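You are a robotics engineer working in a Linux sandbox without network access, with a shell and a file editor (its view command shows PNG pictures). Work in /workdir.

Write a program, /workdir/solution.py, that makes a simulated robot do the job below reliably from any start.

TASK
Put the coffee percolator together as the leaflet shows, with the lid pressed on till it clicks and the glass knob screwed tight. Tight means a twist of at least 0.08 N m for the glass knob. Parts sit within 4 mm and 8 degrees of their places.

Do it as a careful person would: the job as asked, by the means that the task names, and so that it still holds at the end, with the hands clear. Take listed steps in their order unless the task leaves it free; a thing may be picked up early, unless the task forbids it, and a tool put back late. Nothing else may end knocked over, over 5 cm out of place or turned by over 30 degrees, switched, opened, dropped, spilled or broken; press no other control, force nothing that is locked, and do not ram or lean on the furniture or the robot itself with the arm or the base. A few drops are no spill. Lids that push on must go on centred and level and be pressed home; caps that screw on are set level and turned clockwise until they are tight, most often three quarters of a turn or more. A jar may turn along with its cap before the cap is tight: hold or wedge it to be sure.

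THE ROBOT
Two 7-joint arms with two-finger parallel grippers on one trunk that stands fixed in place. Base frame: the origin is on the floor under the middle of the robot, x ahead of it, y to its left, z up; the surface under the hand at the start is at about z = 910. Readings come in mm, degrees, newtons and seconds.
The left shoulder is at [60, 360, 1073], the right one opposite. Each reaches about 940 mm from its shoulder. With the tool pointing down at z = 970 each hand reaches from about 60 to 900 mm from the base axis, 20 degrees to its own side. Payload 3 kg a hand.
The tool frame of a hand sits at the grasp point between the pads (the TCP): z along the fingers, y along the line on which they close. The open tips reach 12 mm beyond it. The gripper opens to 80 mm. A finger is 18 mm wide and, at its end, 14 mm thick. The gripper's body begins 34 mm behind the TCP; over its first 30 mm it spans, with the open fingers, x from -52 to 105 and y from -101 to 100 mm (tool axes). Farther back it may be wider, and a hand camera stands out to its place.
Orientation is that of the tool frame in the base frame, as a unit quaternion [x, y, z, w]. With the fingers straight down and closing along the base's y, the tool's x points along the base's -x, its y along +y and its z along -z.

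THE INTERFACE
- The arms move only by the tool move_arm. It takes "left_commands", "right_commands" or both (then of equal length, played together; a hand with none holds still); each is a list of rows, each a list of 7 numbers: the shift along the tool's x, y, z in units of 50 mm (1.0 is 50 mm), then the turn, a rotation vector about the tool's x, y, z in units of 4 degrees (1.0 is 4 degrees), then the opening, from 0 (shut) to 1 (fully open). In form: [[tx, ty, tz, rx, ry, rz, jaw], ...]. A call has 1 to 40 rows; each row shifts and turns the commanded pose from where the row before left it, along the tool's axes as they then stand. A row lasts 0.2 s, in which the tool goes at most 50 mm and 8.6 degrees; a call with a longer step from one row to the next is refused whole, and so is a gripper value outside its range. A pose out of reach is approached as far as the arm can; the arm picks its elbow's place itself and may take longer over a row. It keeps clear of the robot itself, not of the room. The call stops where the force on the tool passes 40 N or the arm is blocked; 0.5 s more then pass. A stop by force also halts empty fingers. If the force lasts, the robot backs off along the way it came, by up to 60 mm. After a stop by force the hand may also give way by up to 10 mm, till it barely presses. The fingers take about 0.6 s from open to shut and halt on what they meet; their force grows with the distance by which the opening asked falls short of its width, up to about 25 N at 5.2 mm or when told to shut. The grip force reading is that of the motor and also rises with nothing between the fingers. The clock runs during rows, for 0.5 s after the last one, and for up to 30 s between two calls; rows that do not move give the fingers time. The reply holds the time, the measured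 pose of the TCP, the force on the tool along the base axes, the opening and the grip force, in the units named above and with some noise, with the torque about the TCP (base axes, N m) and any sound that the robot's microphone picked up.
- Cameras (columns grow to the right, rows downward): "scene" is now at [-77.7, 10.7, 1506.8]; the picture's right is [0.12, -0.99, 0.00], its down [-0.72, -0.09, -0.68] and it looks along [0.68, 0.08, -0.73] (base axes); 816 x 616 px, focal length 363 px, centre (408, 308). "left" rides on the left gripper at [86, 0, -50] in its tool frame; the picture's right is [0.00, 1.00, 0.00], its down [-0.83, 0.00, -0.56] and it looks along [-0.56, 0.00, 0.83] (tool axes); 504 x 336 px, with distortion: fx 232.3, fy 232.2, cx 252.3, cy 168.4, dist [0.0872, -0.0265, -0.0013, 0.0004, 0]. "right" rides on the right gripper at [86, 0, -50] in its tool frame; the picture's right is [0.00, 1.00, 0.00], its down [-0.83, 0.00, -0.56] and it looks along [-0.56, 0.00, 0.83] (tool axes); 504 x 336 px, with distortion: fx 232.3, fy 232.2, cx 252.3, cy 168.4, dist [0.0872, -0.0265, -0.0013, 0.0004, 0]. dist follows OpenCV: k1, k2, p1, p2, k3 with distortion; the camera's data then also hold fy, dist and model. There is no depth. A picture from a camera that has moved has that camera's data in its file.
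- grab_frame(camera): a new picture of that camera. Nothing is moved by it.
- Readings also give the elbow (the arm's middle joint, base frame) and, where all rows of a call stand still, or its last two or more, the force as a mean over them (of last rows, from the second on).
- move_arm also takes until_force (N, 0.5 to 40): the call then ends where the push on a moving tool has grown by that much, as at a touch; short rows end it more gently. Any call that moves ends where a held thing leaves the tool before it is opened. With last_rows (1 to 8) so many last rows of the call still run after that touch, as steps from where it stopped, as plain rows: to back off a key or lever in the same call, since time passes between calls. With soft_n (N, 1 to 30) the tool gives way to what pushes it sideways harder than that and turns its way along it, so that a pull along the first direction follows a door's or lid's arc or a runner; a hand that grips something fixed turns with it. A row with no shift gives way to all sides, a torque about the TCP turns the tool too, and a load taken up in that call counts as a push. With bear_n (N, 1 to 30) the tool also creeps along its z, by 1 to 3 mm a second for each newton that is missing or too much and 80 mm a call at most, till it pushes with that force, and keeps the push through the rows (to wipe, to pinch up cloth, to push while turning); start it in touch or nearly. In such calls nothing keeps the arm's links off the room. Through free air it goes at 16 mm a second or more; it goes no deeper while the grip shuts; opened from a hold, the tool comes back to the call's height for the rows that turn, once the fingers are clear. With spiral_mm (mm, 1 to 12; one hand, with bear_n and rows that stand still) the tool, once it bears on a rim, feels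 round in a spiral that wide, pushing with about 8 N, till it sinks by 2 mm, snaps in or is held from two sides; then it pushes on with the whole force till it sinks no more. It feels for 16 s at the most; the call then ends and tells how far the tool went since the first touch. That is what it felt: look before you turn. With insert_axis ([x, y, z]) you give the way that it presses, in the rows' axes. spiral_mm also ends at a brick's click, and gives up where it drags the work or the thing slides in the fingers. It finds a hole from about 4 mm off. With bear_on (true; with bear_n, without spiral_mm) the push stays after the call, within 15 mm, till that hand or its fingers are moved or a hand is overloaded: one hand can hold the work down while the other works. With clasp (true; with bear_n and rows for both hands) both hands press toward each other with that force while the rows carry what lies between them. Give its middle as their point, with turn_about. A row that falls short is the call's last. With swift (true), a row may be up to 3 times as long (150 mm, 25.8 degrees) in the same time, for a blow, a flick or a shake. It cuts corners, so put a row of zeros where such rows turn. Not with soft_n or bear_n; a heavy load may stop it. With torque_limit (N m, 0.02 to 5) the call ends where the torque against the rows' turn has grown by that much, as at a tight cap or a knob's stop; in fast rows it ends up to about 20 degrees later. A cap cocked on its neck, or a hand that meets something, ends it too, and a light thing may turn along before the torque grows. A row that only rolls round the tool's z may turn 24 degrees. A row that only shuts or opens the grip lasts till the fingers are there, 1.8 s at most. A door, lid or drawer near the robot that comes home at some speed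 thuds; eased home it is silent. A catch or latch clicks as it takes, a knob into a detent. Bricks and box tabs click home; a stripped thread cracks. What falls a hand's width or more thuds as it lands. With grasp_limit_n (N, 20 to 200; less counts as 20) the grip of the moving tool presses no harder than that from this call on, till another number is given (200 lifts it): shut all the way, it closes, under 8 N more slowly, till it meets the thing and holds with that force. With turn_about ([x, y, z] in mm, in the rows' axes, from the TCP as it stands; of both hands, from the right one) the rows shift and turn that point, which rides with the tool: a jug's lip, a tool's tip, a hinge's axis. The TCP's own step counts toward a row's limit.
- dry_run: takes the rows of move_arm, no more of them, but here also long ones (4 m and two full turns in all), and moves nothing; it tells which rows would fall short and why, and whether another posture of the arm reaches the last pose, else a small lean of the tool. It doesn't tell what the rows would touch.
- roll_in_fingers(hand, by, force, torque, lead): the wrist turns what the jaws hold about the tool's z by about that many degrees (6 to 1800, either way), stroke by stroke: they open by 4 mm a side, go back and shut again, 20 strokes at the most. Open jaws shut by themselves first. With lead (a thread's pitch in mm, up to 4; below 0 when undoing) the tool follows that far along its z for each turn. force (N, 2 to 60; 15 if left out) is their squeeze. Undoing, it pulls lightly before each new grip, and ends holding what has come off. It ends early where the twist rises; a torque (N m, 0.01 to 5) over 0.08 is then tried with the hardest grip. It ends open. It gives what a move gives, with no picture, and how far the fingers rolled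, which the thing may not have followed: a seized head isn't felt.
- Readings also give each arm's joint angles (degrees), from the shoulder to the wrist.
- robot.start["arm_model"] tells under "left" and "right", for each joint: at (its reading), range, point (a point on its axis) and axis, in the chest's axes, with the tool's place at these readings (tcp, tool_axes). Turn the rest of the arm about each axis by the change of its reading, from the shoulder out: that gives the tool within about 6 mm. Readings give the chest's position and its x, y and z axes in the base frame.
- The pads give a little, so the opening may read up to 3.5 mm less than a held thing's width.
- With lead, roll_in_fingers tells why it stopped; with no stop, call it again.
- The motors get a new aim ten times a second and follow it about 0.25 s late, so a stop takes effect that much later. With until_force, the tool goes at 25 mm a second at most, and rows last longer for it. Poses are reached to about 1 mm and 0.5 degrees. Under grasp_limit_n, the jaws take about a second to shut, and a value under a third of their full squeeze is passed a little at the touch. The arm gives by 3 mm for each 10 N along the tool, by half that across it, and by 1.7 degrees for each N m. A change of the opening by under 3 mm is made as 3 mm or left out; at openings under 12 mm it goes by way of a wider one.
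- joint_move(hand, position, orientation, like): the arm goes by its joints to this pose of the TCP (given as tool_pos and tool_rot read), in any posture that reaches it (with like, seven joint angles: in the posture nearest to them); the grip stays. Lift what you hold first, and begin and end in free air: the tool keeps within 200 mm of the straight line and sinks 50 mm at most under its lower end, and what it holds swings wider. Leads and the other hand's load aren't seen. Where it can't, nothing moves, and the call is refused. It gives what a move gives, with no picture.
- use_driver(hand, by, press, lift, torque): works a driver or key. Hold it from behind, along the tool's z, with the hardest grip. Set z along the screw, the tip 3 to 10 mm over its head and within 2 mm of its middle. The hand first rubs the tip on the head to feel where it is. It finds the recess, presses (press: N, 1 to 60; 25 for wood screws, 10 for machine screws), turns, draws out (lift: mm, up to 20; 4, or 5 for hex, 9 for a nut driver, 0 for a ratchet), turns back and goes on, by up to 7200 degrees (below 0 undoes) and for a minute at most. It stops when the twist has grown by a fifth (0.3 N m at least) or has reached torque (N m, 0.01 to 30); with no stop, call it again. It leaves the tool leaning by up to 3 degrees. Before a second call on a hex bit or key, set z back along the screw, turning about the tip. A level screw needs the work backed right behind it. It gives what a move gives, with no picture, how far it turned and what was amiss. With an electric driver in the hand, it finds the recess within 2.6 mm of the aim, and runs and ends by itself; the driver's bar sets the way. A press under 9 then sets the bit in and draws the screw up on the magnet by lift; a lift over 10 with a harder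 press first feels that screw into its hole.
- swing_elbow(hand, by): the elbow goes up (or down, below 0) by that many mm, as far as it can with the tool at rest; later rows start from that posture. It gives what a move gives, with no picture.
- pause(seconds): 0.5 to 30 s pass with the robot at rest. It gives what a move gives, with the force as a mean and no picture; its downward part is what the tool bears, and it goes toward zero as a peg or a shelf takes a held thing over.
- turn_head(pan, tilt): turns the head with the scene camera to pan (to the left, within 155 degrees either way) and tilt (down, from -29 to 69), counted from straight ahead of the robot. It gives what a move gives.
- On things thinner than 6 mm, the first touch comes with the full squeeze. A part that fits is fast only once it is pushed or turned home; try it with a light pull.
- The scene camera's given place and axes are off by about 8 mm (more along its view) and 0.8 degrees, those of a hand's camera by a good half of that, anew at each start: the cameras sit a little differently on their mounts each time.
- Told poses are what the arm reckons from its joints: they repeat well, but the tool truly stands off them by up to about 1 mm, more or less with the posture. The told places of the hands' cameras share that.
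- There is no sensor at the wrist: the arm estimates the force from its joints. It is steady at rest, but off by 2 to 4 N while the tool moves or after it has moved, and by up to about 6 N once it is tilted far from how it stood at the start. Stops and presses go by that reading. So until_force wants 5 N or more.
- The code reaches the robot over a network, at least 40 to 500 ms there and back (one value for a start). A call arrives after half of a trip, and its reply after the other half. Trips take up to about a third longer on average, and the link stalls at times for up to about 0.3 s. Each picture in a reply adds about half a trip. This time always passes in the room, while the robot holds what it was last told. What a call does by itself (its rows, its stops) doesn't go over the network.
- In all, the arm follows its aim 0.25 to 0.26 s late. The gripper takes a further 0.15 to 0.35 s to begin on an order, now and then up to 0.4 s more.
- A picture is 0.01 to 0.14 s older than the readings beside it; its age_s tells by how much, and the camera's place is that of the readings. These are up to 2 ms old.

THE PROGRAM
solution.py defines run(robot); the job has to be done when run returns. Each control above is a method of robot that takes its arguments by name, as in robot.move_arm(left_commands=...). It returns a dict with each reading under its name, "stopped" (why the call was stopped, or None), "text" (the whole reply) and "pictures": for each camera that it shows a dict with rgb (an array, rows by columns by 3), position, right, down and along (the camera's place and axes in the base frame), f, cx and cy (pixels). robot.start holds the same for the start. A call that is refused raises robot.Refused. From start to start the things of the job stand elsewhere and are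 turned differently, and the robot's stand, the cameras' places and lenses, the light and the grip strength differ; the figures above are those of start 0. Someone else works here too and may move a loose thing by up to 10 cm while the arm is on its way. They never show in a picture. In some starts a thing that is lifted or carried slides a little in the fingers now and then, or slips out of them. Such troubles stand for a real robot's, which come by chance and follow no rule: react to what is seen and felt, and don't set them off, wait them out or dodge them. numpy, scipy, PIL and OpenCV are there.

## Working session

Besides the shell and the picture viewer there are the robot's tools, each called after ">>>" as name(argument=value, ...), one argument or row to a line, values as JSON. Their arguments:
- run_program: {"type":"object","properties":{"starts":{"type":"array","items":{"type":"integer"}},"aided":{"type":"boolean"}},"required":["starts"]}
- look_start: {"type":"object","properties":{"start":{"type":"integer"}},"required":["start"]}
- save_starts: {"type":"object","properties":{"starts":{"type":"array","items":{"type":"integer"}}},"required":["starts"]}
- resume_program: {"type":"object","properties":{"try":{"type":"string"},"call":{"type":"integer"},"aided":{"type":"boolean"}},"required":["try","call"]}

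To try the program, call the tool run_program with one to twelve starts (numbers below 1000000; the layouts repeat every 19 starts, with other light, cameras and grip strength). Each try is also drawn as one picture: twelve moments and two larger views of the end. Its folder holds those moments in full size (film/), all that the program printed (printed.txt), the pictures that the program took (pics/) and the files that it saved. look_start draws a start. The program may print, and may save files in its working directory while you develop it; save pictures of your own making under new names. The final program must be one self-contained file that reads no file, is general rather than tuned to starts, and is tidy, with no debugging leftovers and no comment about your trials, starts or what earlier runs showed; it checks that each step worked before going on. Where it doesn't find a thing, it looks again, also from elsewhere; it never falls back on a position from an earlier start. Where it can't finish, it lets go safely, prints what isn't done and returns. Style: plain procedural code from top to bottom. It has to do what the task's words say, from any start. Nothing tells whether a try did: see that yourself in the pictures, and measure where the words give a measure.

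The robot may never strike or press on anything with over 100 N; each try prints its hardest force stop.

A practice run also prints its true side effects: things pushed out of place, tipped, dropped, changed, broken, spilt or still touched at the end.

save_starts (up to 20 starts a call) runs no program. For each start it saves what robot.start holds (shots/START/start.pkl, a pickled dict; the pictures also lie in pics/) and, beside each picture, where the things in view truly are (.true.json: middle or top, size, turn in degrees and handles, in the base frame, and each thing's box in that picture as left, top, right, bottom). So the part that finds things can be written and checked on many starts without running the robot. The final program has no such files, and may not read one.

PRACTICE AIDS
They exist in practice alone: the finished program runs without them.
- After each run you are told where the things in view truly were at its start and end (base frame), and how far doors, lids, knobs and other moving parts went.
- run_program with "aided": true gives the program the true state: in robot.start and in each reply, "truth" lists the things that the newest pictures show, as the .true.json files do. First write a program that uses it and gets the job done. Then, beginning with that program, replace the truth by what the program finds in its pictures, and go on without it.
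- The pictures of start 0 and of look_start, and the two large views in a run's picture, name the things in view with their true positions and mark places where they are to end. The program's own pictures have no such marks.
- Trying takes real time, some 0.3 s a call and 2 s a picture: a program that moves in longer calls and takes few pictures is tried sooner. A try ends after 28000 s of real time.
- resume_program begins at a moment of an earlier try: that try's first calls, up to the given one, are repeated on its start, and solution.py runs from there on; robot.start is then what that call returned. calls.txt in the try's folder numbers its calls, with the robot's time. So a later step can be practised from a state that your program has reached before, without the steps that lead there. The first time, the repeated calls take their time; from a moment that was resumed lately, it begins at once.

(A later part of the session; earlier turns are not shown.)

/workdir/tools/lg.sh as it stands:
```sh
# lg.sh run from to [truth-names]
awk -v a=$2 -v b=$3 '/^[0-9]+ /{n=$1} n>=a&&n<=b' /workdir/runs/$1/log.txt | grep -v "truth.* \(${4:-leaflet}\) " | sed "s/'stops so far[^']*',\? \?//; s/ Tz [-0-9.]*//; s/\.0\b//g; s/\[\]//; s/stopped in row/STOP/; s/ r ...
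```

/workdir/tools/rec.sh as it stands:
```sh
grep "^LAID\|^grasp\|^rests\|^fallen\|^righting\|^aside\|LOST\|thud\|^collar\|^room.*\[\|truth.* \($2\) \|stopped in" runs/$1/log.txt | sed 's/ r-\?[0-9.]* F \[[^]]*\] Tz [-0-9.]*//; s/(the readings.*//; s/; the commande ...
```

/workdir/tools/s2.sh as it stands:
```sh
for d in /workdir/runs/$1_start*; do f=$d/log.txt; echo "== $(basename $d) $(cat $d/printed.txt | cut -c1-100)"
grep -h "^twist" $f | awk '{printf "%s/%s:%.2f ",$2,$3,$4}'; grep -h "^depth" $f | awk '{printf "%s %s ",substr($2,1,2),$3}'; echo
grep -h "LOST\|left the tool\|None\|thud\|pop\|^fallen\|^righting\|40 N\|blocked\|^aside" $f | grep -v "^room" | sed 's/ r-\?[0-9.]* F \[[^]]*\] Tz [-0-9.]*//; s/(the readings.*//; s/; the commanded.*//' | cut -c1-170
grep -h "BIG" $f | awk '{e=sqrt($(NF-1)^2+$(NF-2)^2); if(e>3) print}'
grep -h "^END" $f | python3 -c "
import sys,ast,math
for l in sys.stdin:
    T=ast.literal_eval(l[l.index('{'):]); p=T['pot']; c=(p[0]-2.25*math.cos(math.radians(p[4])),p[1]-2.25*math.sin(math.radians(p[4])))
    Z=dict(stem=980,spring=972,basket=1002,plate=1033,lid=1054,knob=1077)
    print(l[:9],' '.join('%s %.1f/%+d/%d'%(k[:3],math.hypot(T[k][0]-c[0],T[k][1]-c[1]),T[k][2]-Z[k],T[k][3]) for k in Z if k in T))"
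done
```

>>> run_program(
  starts=[141,142,143,144,145,146,147,148],
  aided=true,
)

```text
start 141: the program ran to its end; ended at 527 s after 248 calls; force stops 0; side effects: none; picture: runs/047_start141/film.png
truly, at the start (base frame, mm): percolator pot middle [754.0, 47.0, 977.0], turned 6.0 degrees; pump stem middle [658.0, 221.0, 976.0], turned 76.0 degrees; basket spring middle [732.0, 154.0, 918.0], turned -173.0 degrees; coffee basket middle [778.0, 229.0, 933.0], turned -81.0 degrees; spreader plate middle [779.0, -101.0, 918.0], turned 15.0 degrees; percolator lid middle [767.0, -266.0, 925.0], turned 62.0 degrees; glass knob middle [658.0, -243.0, 925.0], turned 78.0 degrees; tuesday lid of the morning pill organizer middle [895.0, 206.0, 936.0], turned to -0.0 degrees (shut 0.0, open 110.0); monday lid of the morning pill organizer middle [895.0, 242.0, 936.0], turned to -0.0 degrees (shut 0.0, open 110.0); wednesday lid of the morning pill organizer middle [895.0, 170.0, 936.0], turned to -0.0 degrees (shut 0.0, open 110.0); percolator leaflet middle [736.0, 534.0, 1043.0], turned -92.0 degrees; sunday lid of the morning pill organizer middle [895.0, 278.0, 936.0], turned to -0.0 degrees (shut 0.0, open 110.0); thursday lid of the morning pill organizer middle [895.0, 134.0, 936.0], turned to -0.0 degrees (shut 0.0, open 110.0); friday lid of the morning pill organizer middle [895.0, 98.0, 936.0], turned to -0.0 degrees (shut 0.0, open 110.0); morning pill organizer middle [900.0, 170.0, 922.0], turned -90.0 degrees; saturday lid of the morning pill organizer middle [895.0, 62.0, 936.0], turned to -0.0 degrees (shut 0.0, open 110.0)
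truly, at the end (base frame, mm): percolator pot middle [674.0, 15.0, 977.0], turned -120.0 degrees; spreader plate middle [675.0, 17.0, 1033.0], turned -41.0 degrees; percolator lid middle [675.0, 18.0, 1054.0], turned 83.0 degrees; glass knob middle [675.0, 18.0, 1077.0], turned 49.0 degrees
truly, parts that move: tuesday lid of the morning pill organizer turns from 0 (shut) to 110 (open) degrees: -0 at the start, -0 to -0 on the way, -0 at the end; monday lid of the morning pill organizer turns from 0 (shut) to 110 (open) degrees: -0 at the start, -0 to -0 on the way, -0 at the end; wednesday lid of the morning pill organizer turns from 0 (shut) to 110 (open) degrees: -0 at the start, -0 to -0 on the way, -0 at the end; sunday lid of the morning pill organizer turns from 0 (shut) to 110 (open) degrees: -0 at the start, -0 to -0 on the way, -0 at the end; thursday lid of the morning pill organizer turns from 0 (shut) to 110 (open) degrees: -0 at the start, -0 to -0 on the way, -0 at the end; friday lid of the morning pill organizer turns from 0 (shut) to 110 (open) degrees: -0 at the start, -0 to -0 on the way, -0 at the end; saturday lid of the morning pill organizer turns from 0 (shut) to 110 (open) degrees: -0 at the start, -0 to -0 on the way, -0 at the end; mixer head turns from 0 (shut) to 50 (open) degrees: -0 at the start, -0 to -0 on the way, -0 at the end

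start 142: the program ran to its end; ended at 607 s after 271 calls; force stops 0; side effects: none; picture: runs/047_start142/film.png
truly, at the start (base frame, mm): percolator pot middle [670.0, 87.0, 977.0], turned -77.0 degrees; pump stem middle [592.0, 244.0, 976.0], turned 180.0 degrees; basket spring middle [537.0, -74.0, 918.0], turned 162.0 degrees; coffee basket middle [523.0, 91.0, 933.0], turned 61.0 degrees; spreader plate middle [624.0, -90.0, 918.0], turned -100.0 degrees; percolator lid middle [659.0, -211.0, 925.0], turned -98.0 degrees; glass knob middle [565.0, -290.0, 925.0], turned 169.0 degrees; friday lid of the morning pill organizer middle [795.0, 148.0, 936.0], turned to -0.0 degrees (shut 0.0, open 110.0); saturday lid of the morning pill organizer middle [795.0, 112.0, 936.0], turned to -0.0 degrees (shut 0.0, open 110.0); thursday lid of the morning pill organizer middle [795.0, 184.0, 936.0], turned to -0.0 degrees (shut 0.0, open 110.0); wednesday lid of the morning pill organizer middle [795.0, 220.0, 936.0], turned to -0.0 degrees (shut 0.0, open 110.0); tuesday lid of the morning pill organizer middle [795.0, 256.0, 936.0], turned to -0.0 degrees (shut 0.0, open 110.0); morning pill organizer middle [800.0, 220.0, 922.0], turned -90.0 degrees; monday lid of the morning pill organizer middle [795.0, 292.0, 936.0], turned to -0.0 degrees (shut 0.0, open 110.0); thermometer button middle [790.0, -36.0, 933.0], slid to -0.0 (shut 0.0, open 4.0); sunday lid of the morning pill organizer middle [795.0, 328.0, 936.0], turned to -0.0 degrees (shut 0.0, open 110.0)
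truly, at the end (base frame, mm): percolator pot middle [566.0, 166.0, 977.0], turned -132.0 degrees; spreader plate middle [569.0, 168.0, 1033.0], turned -107.0 degrees; percolator lid middle [568.0, 168.0, 1055.0], turned -32.0 degrees; glass knob middle [568.0, 168.0, 1078.0], turned -122.0 degrees; percolator leaflet middle [639.0, 660.0, 1043.0], turned -96.0 degrees
truly, parts that move: friday lid of the morning pill organizer turns from 0 (shut) to 110 (open) degrees: -0 at the start, -0 to -0 on the way, -0 at the end; saturday lid of the morning pill organizer turns from 0 (shut) to 110 (open) degrees: -0 at the start, -0 to -0 on the way, -0 at the end; thursday lid of the morning pill organizer turns from 0 (shut) to 110 (open) degrees: -0 at the start, -0 to -0 on the way, -0 at the end; wednesday lid of the morning pill organizer turns from 0 (shut) to 110 (open) degrees: -0 at the start, -0 to -0 on the way, -0 at the end; tuesday lid of the morning pill organizer turns from 0 (shut) to 110 (open) degrees: -0 at the start, -0 to -0 on the way, -0 at the end; monday lid of the morning pill organizer turns from 0 (shut) to 110 (open) degrees: -0 at the start, -0 to -0 on the way, -0 at the end; thermometer button slides from 0 (shut) to 4 (open) mm: -0 at the start, -0 to -0 on the way, -0 at the end; sunday lid of the morning pill organizer turns from 0 (shut) to 110 (open) degrees: -0 at the start, -0 to -0 on the way, -0 at the end

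start 143: the program ran to its end; ended at 473 s after 218 calls; force stops 0; side effects: none; picture: runs/047_start143/film.png
truly, at the start (base frame, mm): percolator pot middle [621.0, 132.0, 977.0], turned 177.0 degrees; pump stem middle [570.0, 409.0, 976.0], turned 12.0 degrees; basket spring middle [730.0, -49.0, 918.0], turned -74.0 degrees; coffee basket middle [640.0, 280.0, 933.0], turned 37.0 degrees; spreader plate middle [563.0, 13.0, 918.0], turned 89.0 degrees; percolator lid middle [601.0, -249.0, 925.0], turned -164.0 degrees; glass knob middle [640.0, 0.0, 925.0], turned 149.0 degrees; monday lid of the morning pill organizer middle [795.0, 292.0, 936.0], turned to -0.0 degrees (shut 0.0, open 110.0); sunday lid of the morning pill organizer middle [795.0, 328.0, 936.0], turned to -0.0 degrees (shut 0.0, open 110.0); tuesday lid of the morning pill organizer middle [795.0, 256.0, 936.0], turned to -0.0 degrees (shut 0.0, open 110.0); wednesday lid of the morning pill organizer middle [795.0, 220.0, 936.0], turned to -0.0 degrees (shut 0.0, open 110.0); thursday lid of the morning pill organizer middle [795.0, 184.0, 936.0], turned to -0.0 degrees (shut 0.0, open 110.0); probe thermometer middle [790.0, -125.0, 920.0], turned -90.0 degrees; thermometer button middle [790.0, -36.0, 933.0], slid to -0.0 (shut 0.0, open 4.0); morning pill organizer middle [800.0, 220.0, 922.0], turned -90.0 degrees; orange half middle [815.0, -300.0, 928.0], turned -90.0 degrees
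truly, at the end (base frame, mm): percolator pot middle [623.0, 133.0, 977.0], turned 137.0 degrees; spreader plate middle [626.0, 131.0, 1033.0], turned -179.0 degrees; percolator lid middle [625.0, 131.0, 1054.0], turned -84.0 degrees; glass knob middle [625.0, 131.0, 1077.0], turned 163.0 degrees
truly, parts that move: monday lid of the morning pill organizer turns from 0 (shut) to 110 (open) degrees: -0 at the start, -0 to -0 on the way, -0 at the end; sunday lid of the morning pill organizer turns from 0 (shut) to 110 (open) degrees: -0 at the start, -0 to -0 on the way, -0 at the end; tuesday lid of the morning pill organizer turns from 0 (shut) to 110 (open) degrees: -0 at the start, -0 to -0 on the way, -0 at the end; wednesday lid of the morning pill organizer turns from 0 (shut) to 110 (open) degrees: -0 at the start, -0 to -0 on the way, -0 at the end; thursday lid of the morning pill organizer turns from 0 (shut) to 110 (open) degrees: -0 at the start, -0 to -0 on the way, -0 at the end; thermometer button slides from 0 (shut) to 4 (open) mm: -0 at the start, -0 to -0 on the way, -0 at the end; friday lid of the morning pill organizer turns from 0 (shut) to 110 (open) degrees: -0 at the start, -0 to -0 on the way, -0 at the end; saturday lid of the morning pill organizer turns from 0 (shut) to 110 (open) degrees: -0 at the start, -0 to -0 on the way, -0 at the end

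start 144: the program ran to its end; ended at 488 s after 203 calls; force stops 0; side effects: none; picture: runs/047_start144/film.png
truly, at the start (base frame, mm): percolator pot middle [613.0, 135.0, 977.0], turned -178.0 degrees; pump stem middle [647.0, 434.0, 976.0], turned -65.0 degrees; basket spring middle [688.0, 236.0, 918.0], turned 11.0 degrees; coffee basket middle [590.0, 317.0, 933.0], turned 73.0 degrees; spreader plate middle [591.0, 11.0, 918.0], turned 90.0 degrees; percolator lid middle [635.0, -126.0, 925.0], turned -96.0 degrees; glass knob middle [539.0, -224.0, 925.0], turned 38.0 degrees; wednesday lid of the morning pill organizer middle [795.0, 270.0, 936.0], turned to -0.0 degrees (shut 0.0, open 110.0); tuesday lid of the morning pill organizer middle [795.0, 306.0, 936.0], turned to -0.0 degrees (shut 0.0, open 110.0); thursday lid of the morning pill organizer middle [795.0, 234.0, 936.0], turned to -0.0 degrees (shut 0.0, open 110.0); monday lid of the morning pill organizer middle [795.0, 342.0, 936.0], turned to -0.0 degrees (shut 0.0, open 110.0); friday lid of the morning pill organizer middle [795.0, 198.0, 936.0], turned to -0.0 degrees (shut 0.0, open 110.0); sunday lid of the morning pill organizer middle [795.0, 378.0, 936.0], turned to -0.0 degrees (shut 0.0, open 110.0); morning pill organizer middle [800.0, 270.0, 922.0], turned -90.0 degrees; saturday lid of the morning pill organizer middle [795.0, 162.0, 936.0], turned to -0.0 degrees (shut 0.0, open 110.0); pink tablet middle [870.0, 200.0, 913.0], turned -50.0 degrees
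truly, at the end (base frame, mm): percolator pot middle [615.0, 135.0, 977.0], turned 118.0 degrees; spreader plate middle [617.0, 132.0, 1033.0], turned 139.0 degrees; percolator lid middle [616.0, 132.0, 1054.0], turned 127.0 degrees; glass knob middle [616.0, 132.0, 1077.0], turned -89.0 degrees; salad plate middle [595.0, -610.0, 921.0], turned -90.0 degrees
truly, parts that move: wednesday lid of the morning pill organizer turns from 0 (shut) to 110 (open) degrees: -0 at the start, -0 to -0 on the way, -0 at the end; tuesday lid of the morning pill organizer turns from 0 (shut) to 110 (open) degrees: -0 at the start, -0 to -0 on the way, -0 at the end; thursday lid of the morning pill organizer turns from 0 (shut) to 110 (open) degrees: -0 at the start, -0 to -0 on the way, -0 at the end; monday lid of the morning pill organizer turns from 0 (shut) to 110 (open) degrees: -0 at the start, -0 to -0 on the way, -0 at the end; friday lid of the morning pill organizer turns from 0 (shut) to 110 (open) degrees: -0 at the start, -0 to -0 on the way, -0 at the end; sunday lid of the morning pill organizer turns from 0 (shut) to 110 (open) degrees: -0 at the start, -0 to -0 on the way, -0 at the end; saturday lid of the morning pill organizer turns from 0 (shut) to 110 (open) degrees: -0 at the start, -0 to -0 on the way, -0 at the end; thermometer button slides from 0 (shut) to 4 (open) mm: -0 at the start, -0 to -0 on the way, -0 at the end

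start 145: the program ran to its end; ended at 637 s after 252 calls; force stops 0; side effects: none; picture: runs/047_start145/film.png
truly, at the start (base frame, mm): percolator pot middle [774.0, 118.0, 977.0], turned -90.0 degrees; pump stem middle [763.0, 329.0, 976.0], turned 45.0 degrees; basket spring middle [788.0, 251.0, 918.0], turned 54.0 degrees; coffee basket middle [689.0, 438.0, 933.0], turned -1.0 degrees; spreader plate middle [645.0, 169.0, 918.0], turned -120.0 degrees; percolator lid middle [783.0, -64.0, 925.0], turned -85.0 degrees; glass knob middle [702.0, -188.0, 925.0], turned 80.0 degrees
truly, at the end (base frame, mm): percolator pot middle [656.0, 3.0, 977.0], turned 165.0 degrees; pump stem middle [657.0, 2.0, 980.0], turned 179.0 degrees; coffee basket middle [658.0, 2.0, 1002.0], turned 5.0 degrees; spreader plate middle [658.0, 3.0, 1033.0], turned 5.0 degrees; percolator lid middle [658.0, 2.0, 1054.0], turned -137.0 degrees; glass knob middle [658.0, 2.0, 1077.0], turned 66.0 degrees
truly, parts that move: saturday lid of the morning pill organizer turns from 0 (shut) to 110 (open) degrees: -0 at the start, -0 to -0 on the way, -0 at the end; friday lid of the morning pill organizer turns from 0 (shut) to 110 (open) degrees: -0 at the start, -0 to -0 on the way, -0 at the end; thursday lid of the morning pill organizer turns from 0 (shut) to 110 (open) degrees: -0 at the start, -0 to -0 on the way, -0 at the end; wednesday lid of the morning pill organizer turns from 0 (shut) to 110 (open) degrees: -0 at the start, -0 to -0 on the way, -0 at the end; tuesday lid of the morning pill organizer turns from 0 (shut) to 110 (open) degrees: -0 at the start, -0 to -0 on the way, -0 at the end; sunday lid of the morning pill organizer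 turns from 0 (shut) to 110 (open) degrees: -0 at the start, -0 to -0 on the way, -0 at the end; monday lid of the morning pill organizer turns from 0 (shut) to 110 (open) degrees: -0 at the start, -0 to -0 on the way, -0 at the end; thermometer button slides from 0 (shut) to 4 (open) mm: -0 at the start, -0 to -0 on the way, -0 at the end

start 146: the program ran to its end; ended at 473 s after 208 calls; force stops 0; side effects: none; picture: runs/047_start146/film.png
truly, at the start (base frame, mm): percolator pot middle [637.0, 219.0, 977.0], turned -84.0 degrees; pump stem middle [661.0, 385.0, 976.0], turned 28.0 degrees; basket spring middle [531.0, 295.0, 918.0], turned -144.0 degrees; coffee basket middle [544.0, 430.0, 933.0], turned -124.0 degrees; spreader plate middle [573.0, 2.0, 918.0], turned 177.0 degrees; percolator lid middle [552.0, -124.0, 925.0], turned -43.0 degrees; glass knob middle [517.0, 81.0, 925.0], turned 20.0 degrees; thermometer button middle [740.0, 64.0, 933.0], slid to -0.0 (shut 0.0, open 4.0); probe thermometer middle [740.0, -25.0, 920.0], turned -90.0 degrees; orange half middle [765.0, -200.0, 928.0], turned -90.0 degrees; cream pitcher middle [906.0, -22.0, 960.0], turned -140.0 degrees; saturday lid of the morning pill organizer middle [745.0, 212.0, 936.0], turned to -0.0 degrees (shut 0.0, open 110.0); orange half middle [780.0, -300.0, 928.0], turned -90.0 degrees; wednesday lid of the morning pill organizer middle [745.0, 320.0, 936.0], turned to -0.0 degrees (shut 0.0, open 110.0); tuesday lid of the morning pill organizer middle [745.0, 356.0, 936.0], turned to -0.0 degrees (shut 0.0, open 110.0); thursday lid of the morning pill organizer middle [745.0, 284.0, 936.0], turned to -0.0 degrees (shut 0.0, open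 110.0)
truly, at the end (base frame, mm): percolator pot middle [641.0, 219.0, 977.0], turned -159.0 degrees; spreader plate middle [645.0, 219.0, 1033.0], turned 37.0 degrees; percolator lid middle [643.0, 220.0, 1055.0], turned 175.0 degrees; glass knob middle [643.0, 221.0, 1078.0], turned 100.0 degrees; salad plate middle [545.0, -560.0, 921.0], turned -90.0 degrees
truly, parts that move: thermometer button slides from 0 (shut) to 4 (open) mm: -0 at the start, -0 to -0 on the way, -0 at the end; saturday lid of the morning pill organizer turns from 0 (shut) to 110 (open) degrees: -0 at the start, -0 to -0 on the way, -0 at the end; wednesday lid of the morning pill organizer turns from 0 (shut) to 110 (open) degrees: -0 at the start, -0 to -0 on the way, -0 at the end; tuesday lid of the morning pill organizer turns from 0 (shut) to 110 (open) degrees: -0 at the start, -0 to -0 on the way, -0 at the end; thursday lid of the morning pill organizer turns from 0 (shut) to 110 (open) degrees: -0 at the start, -0 to -0 on the way, -0 at the end; friday lid of the morning pill organizer turns from 0 (shut) to 110 (open) degrees: -0 at the start, -0 to -0 on the way, -0 at the end; monday lid of the morning pill organizer turns from 0 (shut) to 110 (open) degrees: -0 at the start, -0 to -0 on the way, -0 at the end; sunday lid of the morning pill organizer turns from 0 (shut) to 110 (open) degrees: -0 at the start, -0 to -0 on the way, -0 at the end

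start 147: the program ran to its end; ended at 720 s after 385 calls; force stops 0; side effects: none; picture: runs/047_start147/film.png
truly, at the start (base frame, mm): percolator pot middle [792.0, -80.0, 977.0], turned -95.0 degrees; pump stem middle [677.0, 337.0, 976.0], turned -132.0 degrees; basket spring middle [700.0, 7.0, 918.0], turned 104.0 degrees; coffee basket middle [665.0, 195.0, 933.0], turned 42.0 degrees; spreader plate middle [668.0, -118.0, 918.0], turned -73.0 degrees; percolator lid middle [755.0, -303.0, 925.0], turned -13.0 degrees; glass knob middle [692.0, 104.0, 925.0], turned -175.0 degrees
truly, at the end (base frame, mm): percolator pot middle [698.0, -73.0, 977.0], turned -64.0 degrees; spreader plate middle [698.0, -71.0, 1033.0], turned -27.0 degrees; percolator lid middle [697.0, -71.0, 1054.0], turned 58.0 degrees; glass knob middle [697.0, -71.0, 1077.0], turned 35.0 degrees
truly, parts that move: wednesday lid of the morning pill organizer turns from 0 (shut) to 110 (open) degrees: -0 at the start, -0 to -0 on the way, -0 at the end; tuesday lid of the morning pill organizer turns from 0 (shut) to 110 (open) degrees: -0 at the start, -0 to -0 on the way, -0 at the end; thursday lid of the morning pill organizer turns from 0 (shut) to 110 (open) degrees: -0 at the start, -0 to -0 on the way, -0 at the end; monday lid of the morning pill organizer turns from 0 (shut) to 110 (open) degrees: -0 at the start, -0 to -0 on the way, -0 at the end; friday lid of the morning pill organizer turns from 0 (shut) to 110 (open) degrees: -0 at the start, -0 to -0 on the way, -0 at the end; sunday lid of the morning pill organizer turns from 0 (shut) to 110 (open) degrees: -0 at the start, -0 to -0 on the way, -0 at the end; saturday lid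 of the morning pill organizer turns from 0 (shut) to 110 (open) degrees: -0 at the start, -0 to -0 on the way, -0 at the end; mixer head turns from 0 (shut) to 50 (open) degrees: -0 at the start, -0 to -0 on the way, -0 at the end

start 148: the program ran to its end; ended at 534 s after 250 calls; force stops 0; side effects: none; picture: runs/047_start148/film.png
truly, at the start (base frame, mm): percolator pot middle [757.0, 144.0, 977.0], turned -92.0 degrees; pump stem middle [785.0, 308.0, 976.0], turned 115.0 degrees; basket spring middle [899.0, 77.0, 918.0], turned -118.0 degrees; coffee basket middle [803.0, 443.0, 933.0], turned -172.0 degrees; spreader plate middle [753.0, -46.0, 918.0], turned 150.0 degrees; percolator lid middle [724.0, -256.0, 925.0], turned 174.0 degrees; glass knob middle [632.0, 47.0, 925.0], turned 12.0 degrees; tuesday lid of the morning pill organizer middle [895.0, 306.0, 936.0], turned to -0.0 degrees (shut 0.0, open 110.0); monday lid of the morning pill organizer middle [895.0, 342.0, 936.0], turned to -0.0 degrees (shut 0.0, open 110.0); wednesday lid of the morning pill organizer middle [895.0, 270.0, 936.0], turned to -0.0 degrees (shut 0.0, open 110.0); sunday lid of the morning pill organizer middle [895.0, 378.0, 936.0], turned to -0.0 degrees (shut 0.0, open 110.0); thursday lid of the morning pill organizer middle [895.0, 234.0, 936.0], turned to -0.0 degrees (shut 0.0, open 110.0); friday lid of the morning pill organizer middle [895.0, 198.0, 936.0], turned to -0.0 degrees (shut 0.0, open 110.0); morning pill organizer middle [900.0, 270.0, 922.0], turned -90.0 degrees; saturday lid of the morning pill organizer middle [895.0, 162.0, 936.0], turned to -0.0 degrees (shut 0.0, open 110.0)
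truly, at the end (base frame, mm): percolator pot middle [779.0, 272.0, 977.0], turned -162.0 degrees; spreader plate middle [781.0, 273.0, 1033.0], turned 105.0 degrees; percolator lid middle [781.0, 273.0, 1054.0], turned 76.0 degrees; glass knob middle [781.0, 273.0, 1077.0], turned -126.0 degrees
truly, parts that move: tuesday lid of the morning pill organizer turns from 0 (shut) to 110 (open) degrees: -0 at the start, -0 to -0 on the way, -0 at the end; monday lid of the morning pill organizer turns from 0 (shut) to 110 (open) degrees: -0 at the start, -0 to -0 on the way, -0 at the end; wednesday lid of the morning pill organizer turns from 0 (shut) to 110 (open) degrees: -0 at the start, -0 to -0 on the way, -0 at the end; sunday lid of the morning pill organizer turns from 0 (shut) to 110 (open) degrees: -0 at the start, -0 to -0 on the way, -0 at the end; thursday lid of the morning pill organizer turns from 0 (shut) to 110 (open) degrees: -0 at the start, -0 to -0 on the way, -0 at the end; friday lid of the morning pill organizer turns from 0 (shut) to 110 (open) degrees: -0 at the start, -0 to -0 on the way, -0 at the end; saturday lid of the morning pill organizer turns from 0 (shut) to 110 (open) degrees: -0 at the start, -0 to -0 on the way, -0 at the end; thermometer button slides from 0 (shut) to 4 (open) mm: -0 at the start, -0 to -0 on the way, -0 at the end
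```

```bash
cd /workdir; sh tools/s2.sh 047; for d in runs/047*; do grep -o " J[-0-9]*,[-0-9]*,[-0-9]*" $d/log.txt | tr -d ' J' | awk -F, -v d=$d 'BEGIN{a=b=0}{x=$1<0?-$1:$1; y=$3<0?-$3:$3; if(x>a)a=x; if(y>b)b=y}END{printf "%s maxj1 %d maxj3 %d ", d,a,b}'; grep -c " join " $d/log.txt; done
```

```text
== 047_start141 
132/16:-0.07 132/16:0.01 132/22:0.14 36/22:0.06 36/22:0.15 36/22:0.17 st -0.1 sp -1.4 ba 0.4 pl 0.1 li 2.2 kn 1.0 
END True  ste 0.3/+0/0 spr 2.9/+0/0 bas 0.8/+0/0 pla 0.3/+0/0 lid 0.8/+0/1 kno 0.8/+1/1
== 047_start142 
132/16:0.03 132/16:0.00 132/22:0.17 36/22:0.14 st -0.2 sp -0.7 ba -0.1 pl 0.1 li 2.7 kn 1.2 
104 move l [622.8, 26.2, 1134.5] y-143 t0.1 w 0.0 t 236.6 J35,17,-6  ['heard: thud', 'stopped in row 15 (left hand): the held thing left the tool
LOST plate
END True  ste 1.5/+0/0 spr 1.9/+0/0 bas 1.5/+0/0 pla 1.5/+0/0 lid 0.6/+1/0 kno 0.6/+1/0
== 047_start143 
132/16:0.00 132/16:0.01 132/22:0.35 36/22:0.30 st -0.3 sp -1.1 ba -0.5 pl 0.1 li 0.6 kn 0.1 
END True  ste 0.9/+0/0 spr 0.9/+0/0 bas 1.9/+0/0 pla 0.9/+0/0 lid 0.1/+0/0 kno 0.1/+0/0
== 047_start144 
132/16:-0.01 132/16:-0.02 132/22:0.24 36/22:0.28 st 0.0 sp -0.4 ba 1.0 pl -1.0 li 0.3 kn 0.6 
END True  ste 1.4/+0/0 spr 1.4/+0/0 bas 0.2/+0/0 pla 1.1/+0/0 lid 0.9/+0/0 kno 0.9/+0/0
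== 047_start145 
132/16:-0.01 -72/28:-0.06 132/16:-0.01 132/16:-0.04 132/22:0.22 36/22:0.39 st 0.0 sp -0.8 ba 0.8 pl -0.1 li 2.5 kn 0.2 
179 move r [648.3, -6.8, 1088.3] y-179 t-0.2 w 32.6 t 459.6 J27,24,4 {'until_force': 6} ['heard: pop']
END True  ste 0.8/+0/0 spr 10.3/+0/0 bas 0.8/+0/0 pla 0.8/+0/0 lid 0.8/+0/0 kno 0.8/+0/0
== 047_start146 
132/16:0.13 132/16:-0.07 132/22:0.11 36/22:0.26 36/22:0.32 st -0.2 sp 0.4 ba -0.1 pl 0.0 li 0.6 kn -0.4 
spot spring 0.24 [535.5 291.5 909.6] err 4.5 -3.5 BIG
END True  ste 1.6/+0/0 spr 1.6/+0/0 bas 2.5/+0/0 pla 2.5/+0/0 lid 0.6/+1/1 kno 0.6/+1/1
== 047_start147 
132/16:0.06 132/16:-0.02 132/22:0.18 36/22:0.09 36/22:0.09 36/22:0.12 36/28:0.09 36/28:0.15 36/28:0.10 36/28:0.14 36/28:0.12 36/28:0.12 36/28:0.06 36/28:0.12 36/28:0.14 36/28:0.12 36/28:0.21 36/28:0.13 st 0.4 sp -0.1 ba 5.1 pl 0.1 li 0.5 kn 0.0 
aside stem 24 [621.   95.  910.2] [ 620.8   94.7 1029.7 -130.3   -0. ]
END True  ste 0.6/+0/0 spr 100.8/+0/0 bas 0.8/+0/0 pla 1.7/+0/0 lid 0.8/+0/0 kno 0.8/+0/0
== 047_start148 
132/16:0.02 132/16:-0.08 132/22:0.15 36/22:0.25 st -0.1 sp -1.5 ba -0.7 pl -0.1 li 0.6 kn -0.4 
aside spring 13 [600. 170. 910.] [ 599.9  169.7  927.2 -109.4  -36.1]
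aside lid 10 [ 643. -100.  910.] [ 643.  -100.1  942.9   99.     0. ]
END True  ste 0.4/+0/0 spr 3.5/+0/0 bas 1.3/+0/0 pla 0.4/+0/0 lid 0.4/+0/0 kno 0.4/+0/0
runs/047_start141 maxj1 56 maxj3 54 6
runs/047_start142 maxj1 56 maxj3 32 6
runs/047_start143 maxj1 39 maxj3 26 5
runs/047_start144 maxj1 37 maxj3 26 4
runs/047_start145 maxj1 66 maxj3 51 6
runs/047_start146 maxj1 48 maxj3 23 2
runs/047_start147 maxj1 46 maxj3 25 4
runs/047_start148 maxj1 38 maxj3 29 4
```

```bash
cd /workdir; n=$(grep -n "^twist" runs/047_start147/log.txt | head -1 | cut -d: -f1); tail -n +$((n-14)) runs/047_start147/log.txt | grep "truth.* \(pot\|knob\|lid\) \|^twist\|bear_n\|w 4[34].* t" | grep -v "until_force" | awk '/bear_n/{print; getline; print; next} /truth|twist/{print}' | sed "s/'stops so far[^']*',\? \?//; s/ r-\?[0-9.]* F/ F/; s/ move / /; s/(the readings.*//" | cut -c1-135 | head -100
```

```text
211 r [645.9, -84.8, 1086.1] y19 t0.5 F [-5.0, -0.9, 16.1] Tz 0.01 w 32.7 t 417.8 J46,18,-24 {'bear_n': 16} 
212 r [646.3, -84.9, 1086.0] y19 t0.5 F [-0.4, -1.0, -1.2] Tz -0.05 w 43.8 t 419.6 J46,18,-24  
twist 132 16 0.060000000000000005
   truth 217_r pot [647.0, -86.0, 977.0, 0, -97.0] [910.0, 1045.0]
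   truth 217_r lid [647.0, -84.0, 1054.0, 0, 100.0] [1038.0, 1069.0]
   truth 217_r knob [647.0, -84.0, 1080.0, 0, -53.0] [1064.0, 1095.0]
221 r [647.5, -84.2, 1086.5] y19 t0.4 F [-4.7, -1.4, 15.6] Tz -0.15 w 32.7 t 440.3 J43,18,-21 {'bear_n': 16} 
222 r [648.1, -84.1, 1086.2] y19 t0.4 F [0.2, -0.6, -0.5] Tz -0.13 w 43.8 t 442.3 J43,18,-21  
twist 132 16 -0.01999999999999999
   truth 227_r pot [649.0, -85.0, 977.0, 0, -97.0] [910.0, 1045.0]
   truth 227_r lid [649.0, -83.0, 1054.0, 0, 100.0] [1038.0, 1069.0]
   truth 227_r knob [649.0, -83.0, 1078.0, 0, 175.0] [1063.0, 1094.0]
231 r [651.5, -83.4, 1086.6] y20 t0.8 F [-0.5, 0.0, 22.0] Tz 0.24 w 32.7 t 463.6 J41,18,-19 {'bear_n': 22} 
232 r [652.3, -83.4, 1086.7] y20 t0.8 F [0.0, 0.7, -1.2] Tz 0.06 w 43.5 t 465.4 J41,18,-19  
twist 132 22 0.18
   truth 237_r pot [652.0, -84.0, 977.0, 0, -128.0] [910.0, 1045.0]
   truth 237_r lid [654.0, -82.0, 1054.0, 0, 67.0] [1038.0, 1069.0]
   truth 237_r knob [654.0, -82.0, 1077.0, 0, 44.0] [1061.0, 1093.0]
241 r [654.9, -83.4, 1087.4] y67 t0.7 F [0.1, -0.8, 21.1] Tz -0.03 w 32.4 t 481.1 J34,18,-11 {'bear_n': 22} 
242 r [655.8, -83.3, 1087.6] y67 t0.7 F [-0.3, -1.6, -0.1] Tz -0.12 w 44.4 t 483.1 J34,18,-10  
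twist 36 22 0.09
   truth 247_r pot [654.0, -83.0, 977.0, 0, -157.0] [910.0, 1045.0]
   truth 247_r lid [656.0, -82.0, 1054.0, 0, 34.0] [1038.0, 1069.0]
   truth 247_r knob [656.0, -82.0, 1077.0, 0, 11.0] [1061.0, 1093.0]
251 r [657.4, -83.2, 1087.6] y67 t0.6 F [-1.6, -0.5, 21.6] Tz 0.05 w 32.7 t 497.4 J32,18,-8 {'bear_n': 22} 
252 r [657.6, -83.2, 1087.7] y67 t0.6 F [-0.5, -0.6, -1.3] Tz -0.04 w 43.8 t 499.4 J32,18,-8  
twist 36 22 0.09
   truth 257_r pot [656.0, -81.0, 977.0, 0, 171.0] [910.0, 1045.0]
   truth 257_r lid [658.0, -81.0, 1054.0, 0, -1.0] [1038.0, 1069.0]
   truth 257_r knob [658.0, -81.0, 1077.0, 0, -24.0] [1061.0, 1093.0]
261 r [659.8, -82.2, 1087.6] y67 t0.7 F [2.0, -1.0, 21.7] Tz 0.14 w 32.4 t 513.9 J30,19,-7 {'bear_n': 22} 
262 r [659.9, -82.3, 1087.8] y67 t0.7 F [0.2, -0.7, -1.2] Tz 0.02 w 44.4 t 515.7 J30,18,-7  
twist 36 22 0.12000000000000001
   truth 267_r pot [659.0, -79.0, 977.0, 0, 142.0] [910.0, 1045.0]
   truth 267_r lid [661.0, -81.0, 1054.0, 0, -34.0] [1038.0, 1069.0]
   truth 267_r knob [661.0, -81.0, 1077.0, 0, -57.0] [1061.0, 1093.0]
271 r [662.4, -82.1, 1083.9] y67 t0.4 F [-0.5, -0.5, 28.2] Tz 0.08 w 32.4 t 530.2 J29,19,-5 {'bear_n': 28} 
272 r [662.8, -82.2, 1082.8] y67 t0.4 F [1.1, -0.5, -0.3] Tz -0.01 w 44.4 t 532.2 J29,19,-5  
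twist 36 28 0.09
   truth 277_r pot [663.0, -78.0, 977.0, 0, 126.0] [910.0, 1045.0]
   truth 277_r lid [665.0, -80.0, 1054.0, 0, -55.0] [1038.0, 1069.0]
   truth 277_r knob [665.0, -80.0, 1077.0, 0, -78.0] [1061.0, 1093.0]
281 r [665.9, -81.0, 1083.9] y67 t0.8 F [-1.2, -2.5, 28.4] Tz 0.05 w 32.4 t 546.8 J27,20,-3 {'bear_n': 28} 
282 r [666.9, -81.2, 1083.4] y67 t0.8 F [-0.1, -1.9, -0.7] Tz -0.1 w 44.4 t 548.8 J27,20,-3  
twist 36 28 0.15000000000000002
   truth 287_r pot [667.0, -77.0, 977.0, 0, 108.0] [910.0, 1045.0]
   truth 287_r lid [668.0, -79.0, 1054.0, 0, -77.0] [1038.0, 1069.0]
   truth 287_r knob [668.0, -79.0, 1077.0, 0, -100.0] [1061.0, 1093.0]
291 r [668.9, -80.5, 1084.4] y67 t0.8 F [-2.4, -0.2, 29.0] Tz 0.14 w 32.4 t 563.3 J26,20,-2 {'bear_n': 28} 
292 r [670.0, -80.6, 1083.2] y67 t0.8 F [-0.3, -1.3, 0.9] Tz 0.04 w 44.4 t 565.1 J26,21,-2  
twist 36 28 0.1
   truth 297_r pot [671.0, -77.0, 977.0, 0, 91.0] [910.0, 1045.0]
   truth 297_r lid [671.0, -79.0, 1054.0, 0, -100.0] [1038.0, 1069.0]
   truth 297_r knob [671.0, -79.0, 1077.0, 0, -123.0] [1061.0, 1093.0]
301 r [672.5, -80.9, 1083.7] y67 t0.9 F [1.3, -1.4, 27.3] Tz 0.11 w 32.4 t 579.7 J25,21,-1 {'bear_n': 28} 
302 r [673.5, -81.2, 1083.5] y67 t0.9 F [0.7, -0.9, -1.1] Tz -0.03 w 43.5 t 581.7 J25,21,-1  
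twist 36 28 0.14
   truth 307_r pot [675.0, -77.0, 977.0, 0, 73.0] [910.0, 1045.0]
   truth 307_r lid [674.0, -79.0, 1054.0, 0, -122.0] [1038.0, 1069.0]
   truth 307_r knob [674.0, -79.0, 1077.0, 0, -145.0] [1061.0, 1093.0]
311 r [675.9, -79.3, 1083.9] y67 t0.7 F [-0.3, -0.9, 27.6] Tz 0.11 w 32.4 t 596.2 J24,22,0 {'bear_n': 28} 
312 r [676.2, -79.7, 1082.9] y67 t0.7 F [0.7, -1.0, -0.5] Tz -0.01 w 44.4 t 598.0 J24,22,0  
twist 36 28 0.12
   truth 317_r pot [679.0, -76.0, 977.0, 0, 55.0] [910.0, 1045.0]
   truth 317_r lid [678.0, -78.0, 1054.0, 0, -145.0] [1038.0, 1069.0]
   truth 317_r knob [678.0, -78.0, 1077.0, 0, -168.0] [1061.0, 1093.0]
321 r [679.3, -78.6, 1083.7] y67 t0.8 F [0.2, -0.2, 28.5] Tz 0.11 w 32.4 t 612.3 J23,23,1 {'bear_n': 28} 
322 r [680.2, -78.7, 1083.3] y67 t0.8 F [0.2, 0.2, 0.8] Tz -0.01 w 43.5 t 614.3 J23,23,1  
twist 36 28 0.12
   truth 327_r pot [683.0, -75.0, 977.0, 0, 40.0] [910.0, 1045.0]
   truth 327_r lid [681.0, -77.0, 1054.0, 0, -166.0] [1038.0, 1069.0]
   truth 327_r knob [681.0, -77.0, 1077.0, 0, 171.0] [1061.0, 1093.0]
331 r [681.7, -76.8, 1084.2] y67 t0.8 F [-0.6, -0.5, 27.8] Tz 0.15 w 32.4 t 628.8 J22,23,2 {'bear_n': 28} 
332 r [682.6, -77.2, 1083.8] y67 t0.8 F [0.4, -2.3, -0.6] Tz 0.09 w 43.5 t 630.8 J22,23,2  
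twist 36 28 0.06
   truth 337_r pot [685.0, -75.0, 977.0, 0, 22.0] [910.0, 1045.0]
   truth 337_r lid [683.0, -75.0, 1054.0, 0, 171.0] [1038.0, 1069.0]
   truth 337_r knob [683.0, -75.0, 1077.0, 0, 148.0] [1061.0, 1093.0]
341 r [684.2, -76.2, 1084.0] y67 t0.7 F [-1.9, -2.5, 28.2] Tz 0.01 w 32.4 t 645.1 J22,24,2 {'bear_n': 28} 
342 r [684.9, -75.9, 1083.2] y67 t0.7 F [-0.2, -2.2, -0.4] Tz -0.11 w 43.5 t 647.1 J22,24,3  
twist 36 28 0.12
   truth 347_r pot [688.0, -74.0, 977.0, 0, 4.0] [910.0, 1045.0]
   truth 347_r lid [686.0, -74.0, 1054.0, 0, 148.0] [1038.0, 1069.0]
   truth 347_r knob [686.0, -74.0, 1077.0, 0, 125.0] [1061.0, 1093.0]
351 r [687.7, -75.3, 1084.6] y67 t0.7 F [-0.9, -1.6, 27.2] Tz 0.06 w 32.4 t 661.5 J21,24,3 {'bear_n': 28} 
352 r [688.6, -75.6, 1084.1] y67 t0.8 F [1.1, -0.1, 0.6] Tz -0.08 w 43.5 t 663.5 J21,24,3  
twist 36 28 0.14
   truth 357_r pot [692.0, -74.0, 977.0, 0, -13.0] [910.0, 1045.0]
   truth 357_r lid [689.0, -73.0, 1054.0, 0, 126.0] [1038.0, 1069.0]
   truth 357_r knob [689.0, -73.0, 1077.0, 0, 103.0] [1061.0, 1093.0]
361 r [690.1, -74.2, 1083.9] y67 t0.6 F [-2.7, -0.4, 28.5] Tz 0.11 w 32.4 t 677.5 J21,25,4 {'bear_n': 28} 
362 r [691.3, -74.2, 1084.0] y67 t0.6 F [-0.2, -1.2, -1.3] Tz -0.01 w 43.5 t 679.9 J20,25,4  
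twist 36 28 0.12
   truth 367_r pot [694.0, -74.0, 977.0, 0, -30.0] [910.0, 1045.0]
   truth 367_r lid [692.0, -73.0, 1054.0, 0, 103.0] [1038.0, 1069.0]
   truth 367_r knob [692.0, -73.0, 1077.0, 0, 80.0] [1061.0, 1093.0]
371 r [692.5, -72.9, 1083.8] y67 t0.8 F [0.7, -2.9, 27.5] Tz 0.1 w 32.4 t 694.2 J20,26,5 {'bear_n': 28} 
372 r [693.5, -72.6, 1083.1] y67 t0.8 F [0.2, -1.1, -1.1] Tz -0.11 w 43.5 t 696.2 J20,26,5  
twist 36 28 0.21000000000000002
   truth 377_r pot [695.0, -73.0, 977.0, 0, -47.0] [910.0, 1045.0]
```

```bash
cd /workdir; W=165 sh tools/lg.sh 047_start145 150 200 "leaflet\|stem\|basket\|plate\|spring" | grep -v "^spot\|shot" | sed 's/(the readings.*//' | head -70; grep -c "pop" runs/0[34]*/log.txt | grep -v ":0"
```

```text
150 r [575.9, -9.1, 1219.2] y-179 t-12.3 F [1.4, -1.7, -1.3] w 33.1 t 399.7 J30,5,6  
   truth 151_r lid [575, -9, 1201, 0, -32] [1185, 1216]
152 r [649.4, -8.3, 1087.9] y-179 t-12.3 F [0.4, -1.8, -0.8] w 33.1 t 404 J30,18,1  
   truth 153_r lid [648, -8, 1070, 0, -32] [1054, 1085]
154 r [649.6, -8.4, 1075.6] y-179 t-11.8 F [1.4, -2.2, 1] w 33.1 t 407.4 J30,18,1 {'until_force': 6} ["STOP 8 (right hand): the force on the tool changed by as much 
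depth lid 2.5 [ 0.2 -0.5]
   truth 155_r pot [648, -11, 977, 0, -90] [910, 1045]
   truth 155_r lid [648, -9, 1057, 4, -32] [1037, 1077]
156 r [649.7, -8.3, 1075.6] y-179 t-11.9 F [1.3, -2.1, 0.9] w 54.1 t 410.5 J30,18,1  
157 r [649.7, -9, 1120.8] y-179 t-11.9 F [1, -2.2, -1.2] w 54.1 t 412.5 J30,17,2  
158 r [604.6, -8.5, 1145.1] y-179 t-11.9 F [0.2, -0.6, 0.3] w 54.1 t 414.5 J31,9,3  
   truth 159_r lid [649, -9, 1055, 0, -32] [1039, 1070]
sits lid 0.44 [  0.   0. 129.]
160 r [604.7, -8.6, 1145] y-179 t-11.8 F [0.4, -0.3, -0.8] w 44.2 t 417.9 J30,9,3  
161 r [648.4, -7.7, 1143.9] y-269 t0.4 F [-0.1, -1.7, -0.8] w 44.2 t 422.2 J33,24,-3  
163 r [649.3, -8, 1088.1] y-269 t-0.1 F [0.3, -1.8, 0.1] w 44.2 t 425.6 J35,24,-5  
164 r [649.1, -8.5, 1068.9] y-269 t-0.1 F [1.2, -2, 1.7] w 44.2 t 429.4 J34,25,-5 {'until_force': 6} ['heard: snap', "STOP 13 (right hand): the force on the tool cha
165 r [649.2, -8.7, 1137.9] y-269 t-0 F [-0.5, -1.4, -1.2] w 44.2 t 431.6 J34,24,-4  
latched True
grasp knob 6 right [ 702.  -186.5  931.    90.1    0. ] True
166 r [649.3, -8.7, 1138] y-269 t-0 F [-0.4, -1.4, -1.2] w 54.1 t 433.4 J34,24,-4  
167 r [701.7, -187, 1080.2] y90 t0.1 F [0.7, -0.9, 0.3] w 54.1 t 436.2 J21,20,-8  
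169 r [702.3, -186.9, 985.5] y90 t0.1 F [0.9, -2.4, -1.8] w 54.1 t 439.3 J23,25,-9  
171 r [702.3, -187.1, 960.6] y90 t0.1 F [-0.6, -0.6, -0.1] w 54.1 t 441.6 J23,26,-9  
172 r [702.6, -187.4, 931] y90 t0.1 F [1.7, -1.7, 1.1] w 54.1 t 444 J22,29,-8 {'until_force': 8} 
173 r [702.6, -187.4, 931.1] y-270 t0.2 F [1.6, -2.3, 0.5] w 32.6 t 446.5 J22,29,-8  
174 r [702.3, -187.6, 955.8] y-270 t0.2 F [1.5, -1.7, -2.9] w 32.6 t 448.3 J22,27,-8  
175 r [621.8, -9.7, 1149.7] y-179 t-0.5 F [0.6, -2.1, -1] w 32.6 t 453.7 J28,18,4  
   truth 176_r knob [622, -10, 1144, 1, 170] [1128, 1160]
177 r [648.6, -7.5, 1099.5] y-179 t-0.2 F [0.4, -1.3, 0.2] w 32.6 t 456.7 J27,24,4  
   truth 178_r knob [649, -8, 1094, 1, 170] [1078, 1110]
179 r [648.3, -6.8, 1088.3] y-179 t-0.2 F [1.7, 0.2, 0.9] w 32.6 t 459.6 J27,24,4 {'until_force': 6} ['heard: pop']
depth knob 0.2 [-0.9  0.7]
   truth 180_r pot [649, -8, 978, 0, -90] [910, 1045]
   truth 180_r lid [649, -7, 1056, 1, -32] [1039, 1072]
   truth 180_r knob [648, -7, 1083, 1, 170] [1067, 1098]
181 r [648.5, -7.5, 1088.1] y-179 t-0.2 F [1.2, -1, 0.3] w 53.8 t 462.4 J27,24,4  
182 r [648.3, -7.4, 1133.3] y-179 t-0.2 F [1.3, -1, -1] w 53.8 t 464.2 J26,24,5  
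183 r [622.8, -7.9, 1144.4] y-179 t-0.2 F [-0.1, -1.5, -0.1] w 53.8 t 466 J27,19,5  
   truth 184_r pot [649, -8, 977, 0, -90] [910, 1045]
   truth 184_r lid [649, -6, 1055, 0, -32] [1039, 1070]
   truth 184_r knob [649, -6, 1082, 0, 170] [1067, 1098]
sits knob 0.27 [  2.1   0.  157. ]
185 r [622.9, -7.9, 1144.3] y-179 t-0.2 F [-0.1, -1.4, -0.1] w 43.7 t 469.1 J27,19,5  
186 r [648.2, -3.9, 1143] y-203 t-0.2 F [-0.1, -0.5, -0.7] w 43.7 t 471.5 J28,24,3  
188 r [649, -5, 1118] y-203 t-0 F [1.5, -2.3, -0.7] w 43.7 t 474 J28,24,3  
189 r [648.9, -5, 1087.9] y-203 t-0 F [0.7, -0.7, -0.8] w 43.7 t 476.5 J28,25,3 {'until_force': 8} 
190 r [648.8, -5.1, 1088.1] y-203 t-0 F [1, -0.9, -0.6] w 32.6 t 478.4 J28,24,3  
191 r [648.7, -5.1, 1085.1] y25 t0.3 F [-0.8, -4.5, 15.9] w 32.6 t 485.4 J40,25,-11 {'bear_n': 16} 
192 r [649, -4.9, 1085.2] y25 t0.3 F [-0.4, -2.2, 1.2] w 43.7 t 487.9 J40,25,-11  
193 r [649, -4.9, 1085.1] y25 t0.3 F [-0.3, -2.2, 1.3] w 43.7 t 489.4 J40,25,-11  
194 r [649, -4.9, 1136] y25 t-0.1 F [2.3, -0.2, -1.6] w 43.7 t 491.5 J39,25,-11  
twist 132 16 -0.010000000000000009
195 r [648.9, -4.9, 1135.9] y25 t-0.1 F [2.3, -0.3, -1.7] w 43.7 t 493.1 J39,25,-11  
196 r [649.8, -4.6, 1142.9] y-269 t0.3 F [1.7, -2.2, -1] w 43.7 t 496.8 J32,25,-1  
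   truth 197_r lid [649, -5, 1054, 0, -32] [1038, 1069]
   truth 197_r knob [649, -5, 1079, 0, 38] [1064, 1095]
198 r [649.5, -5.6, 1087.5] y-269 t0.3 F [0.6, -0.1, -0.8] w 43.7 t 500.2 J31,25,-1  
199 r [649.2, -6, 1067.8] y-269 t0.4 F [0.5, -1.4, -0.1] w 43.7 t 503.9 J31,25,0 {'until_force': 6} ['heard: snap', "STOP 13 (right hand): the force on the tool chan
200 r [648.9, -5.1, 1137.8] y-269 t-0.2 F [1.3, -2.9, -0.3] w 43.7 t 506.2 J31,25,0  
latched True
runs/036_start117/log.txt:1
runs/037_start123/log.txt:1
runs/047_start145/log.txt:1
```

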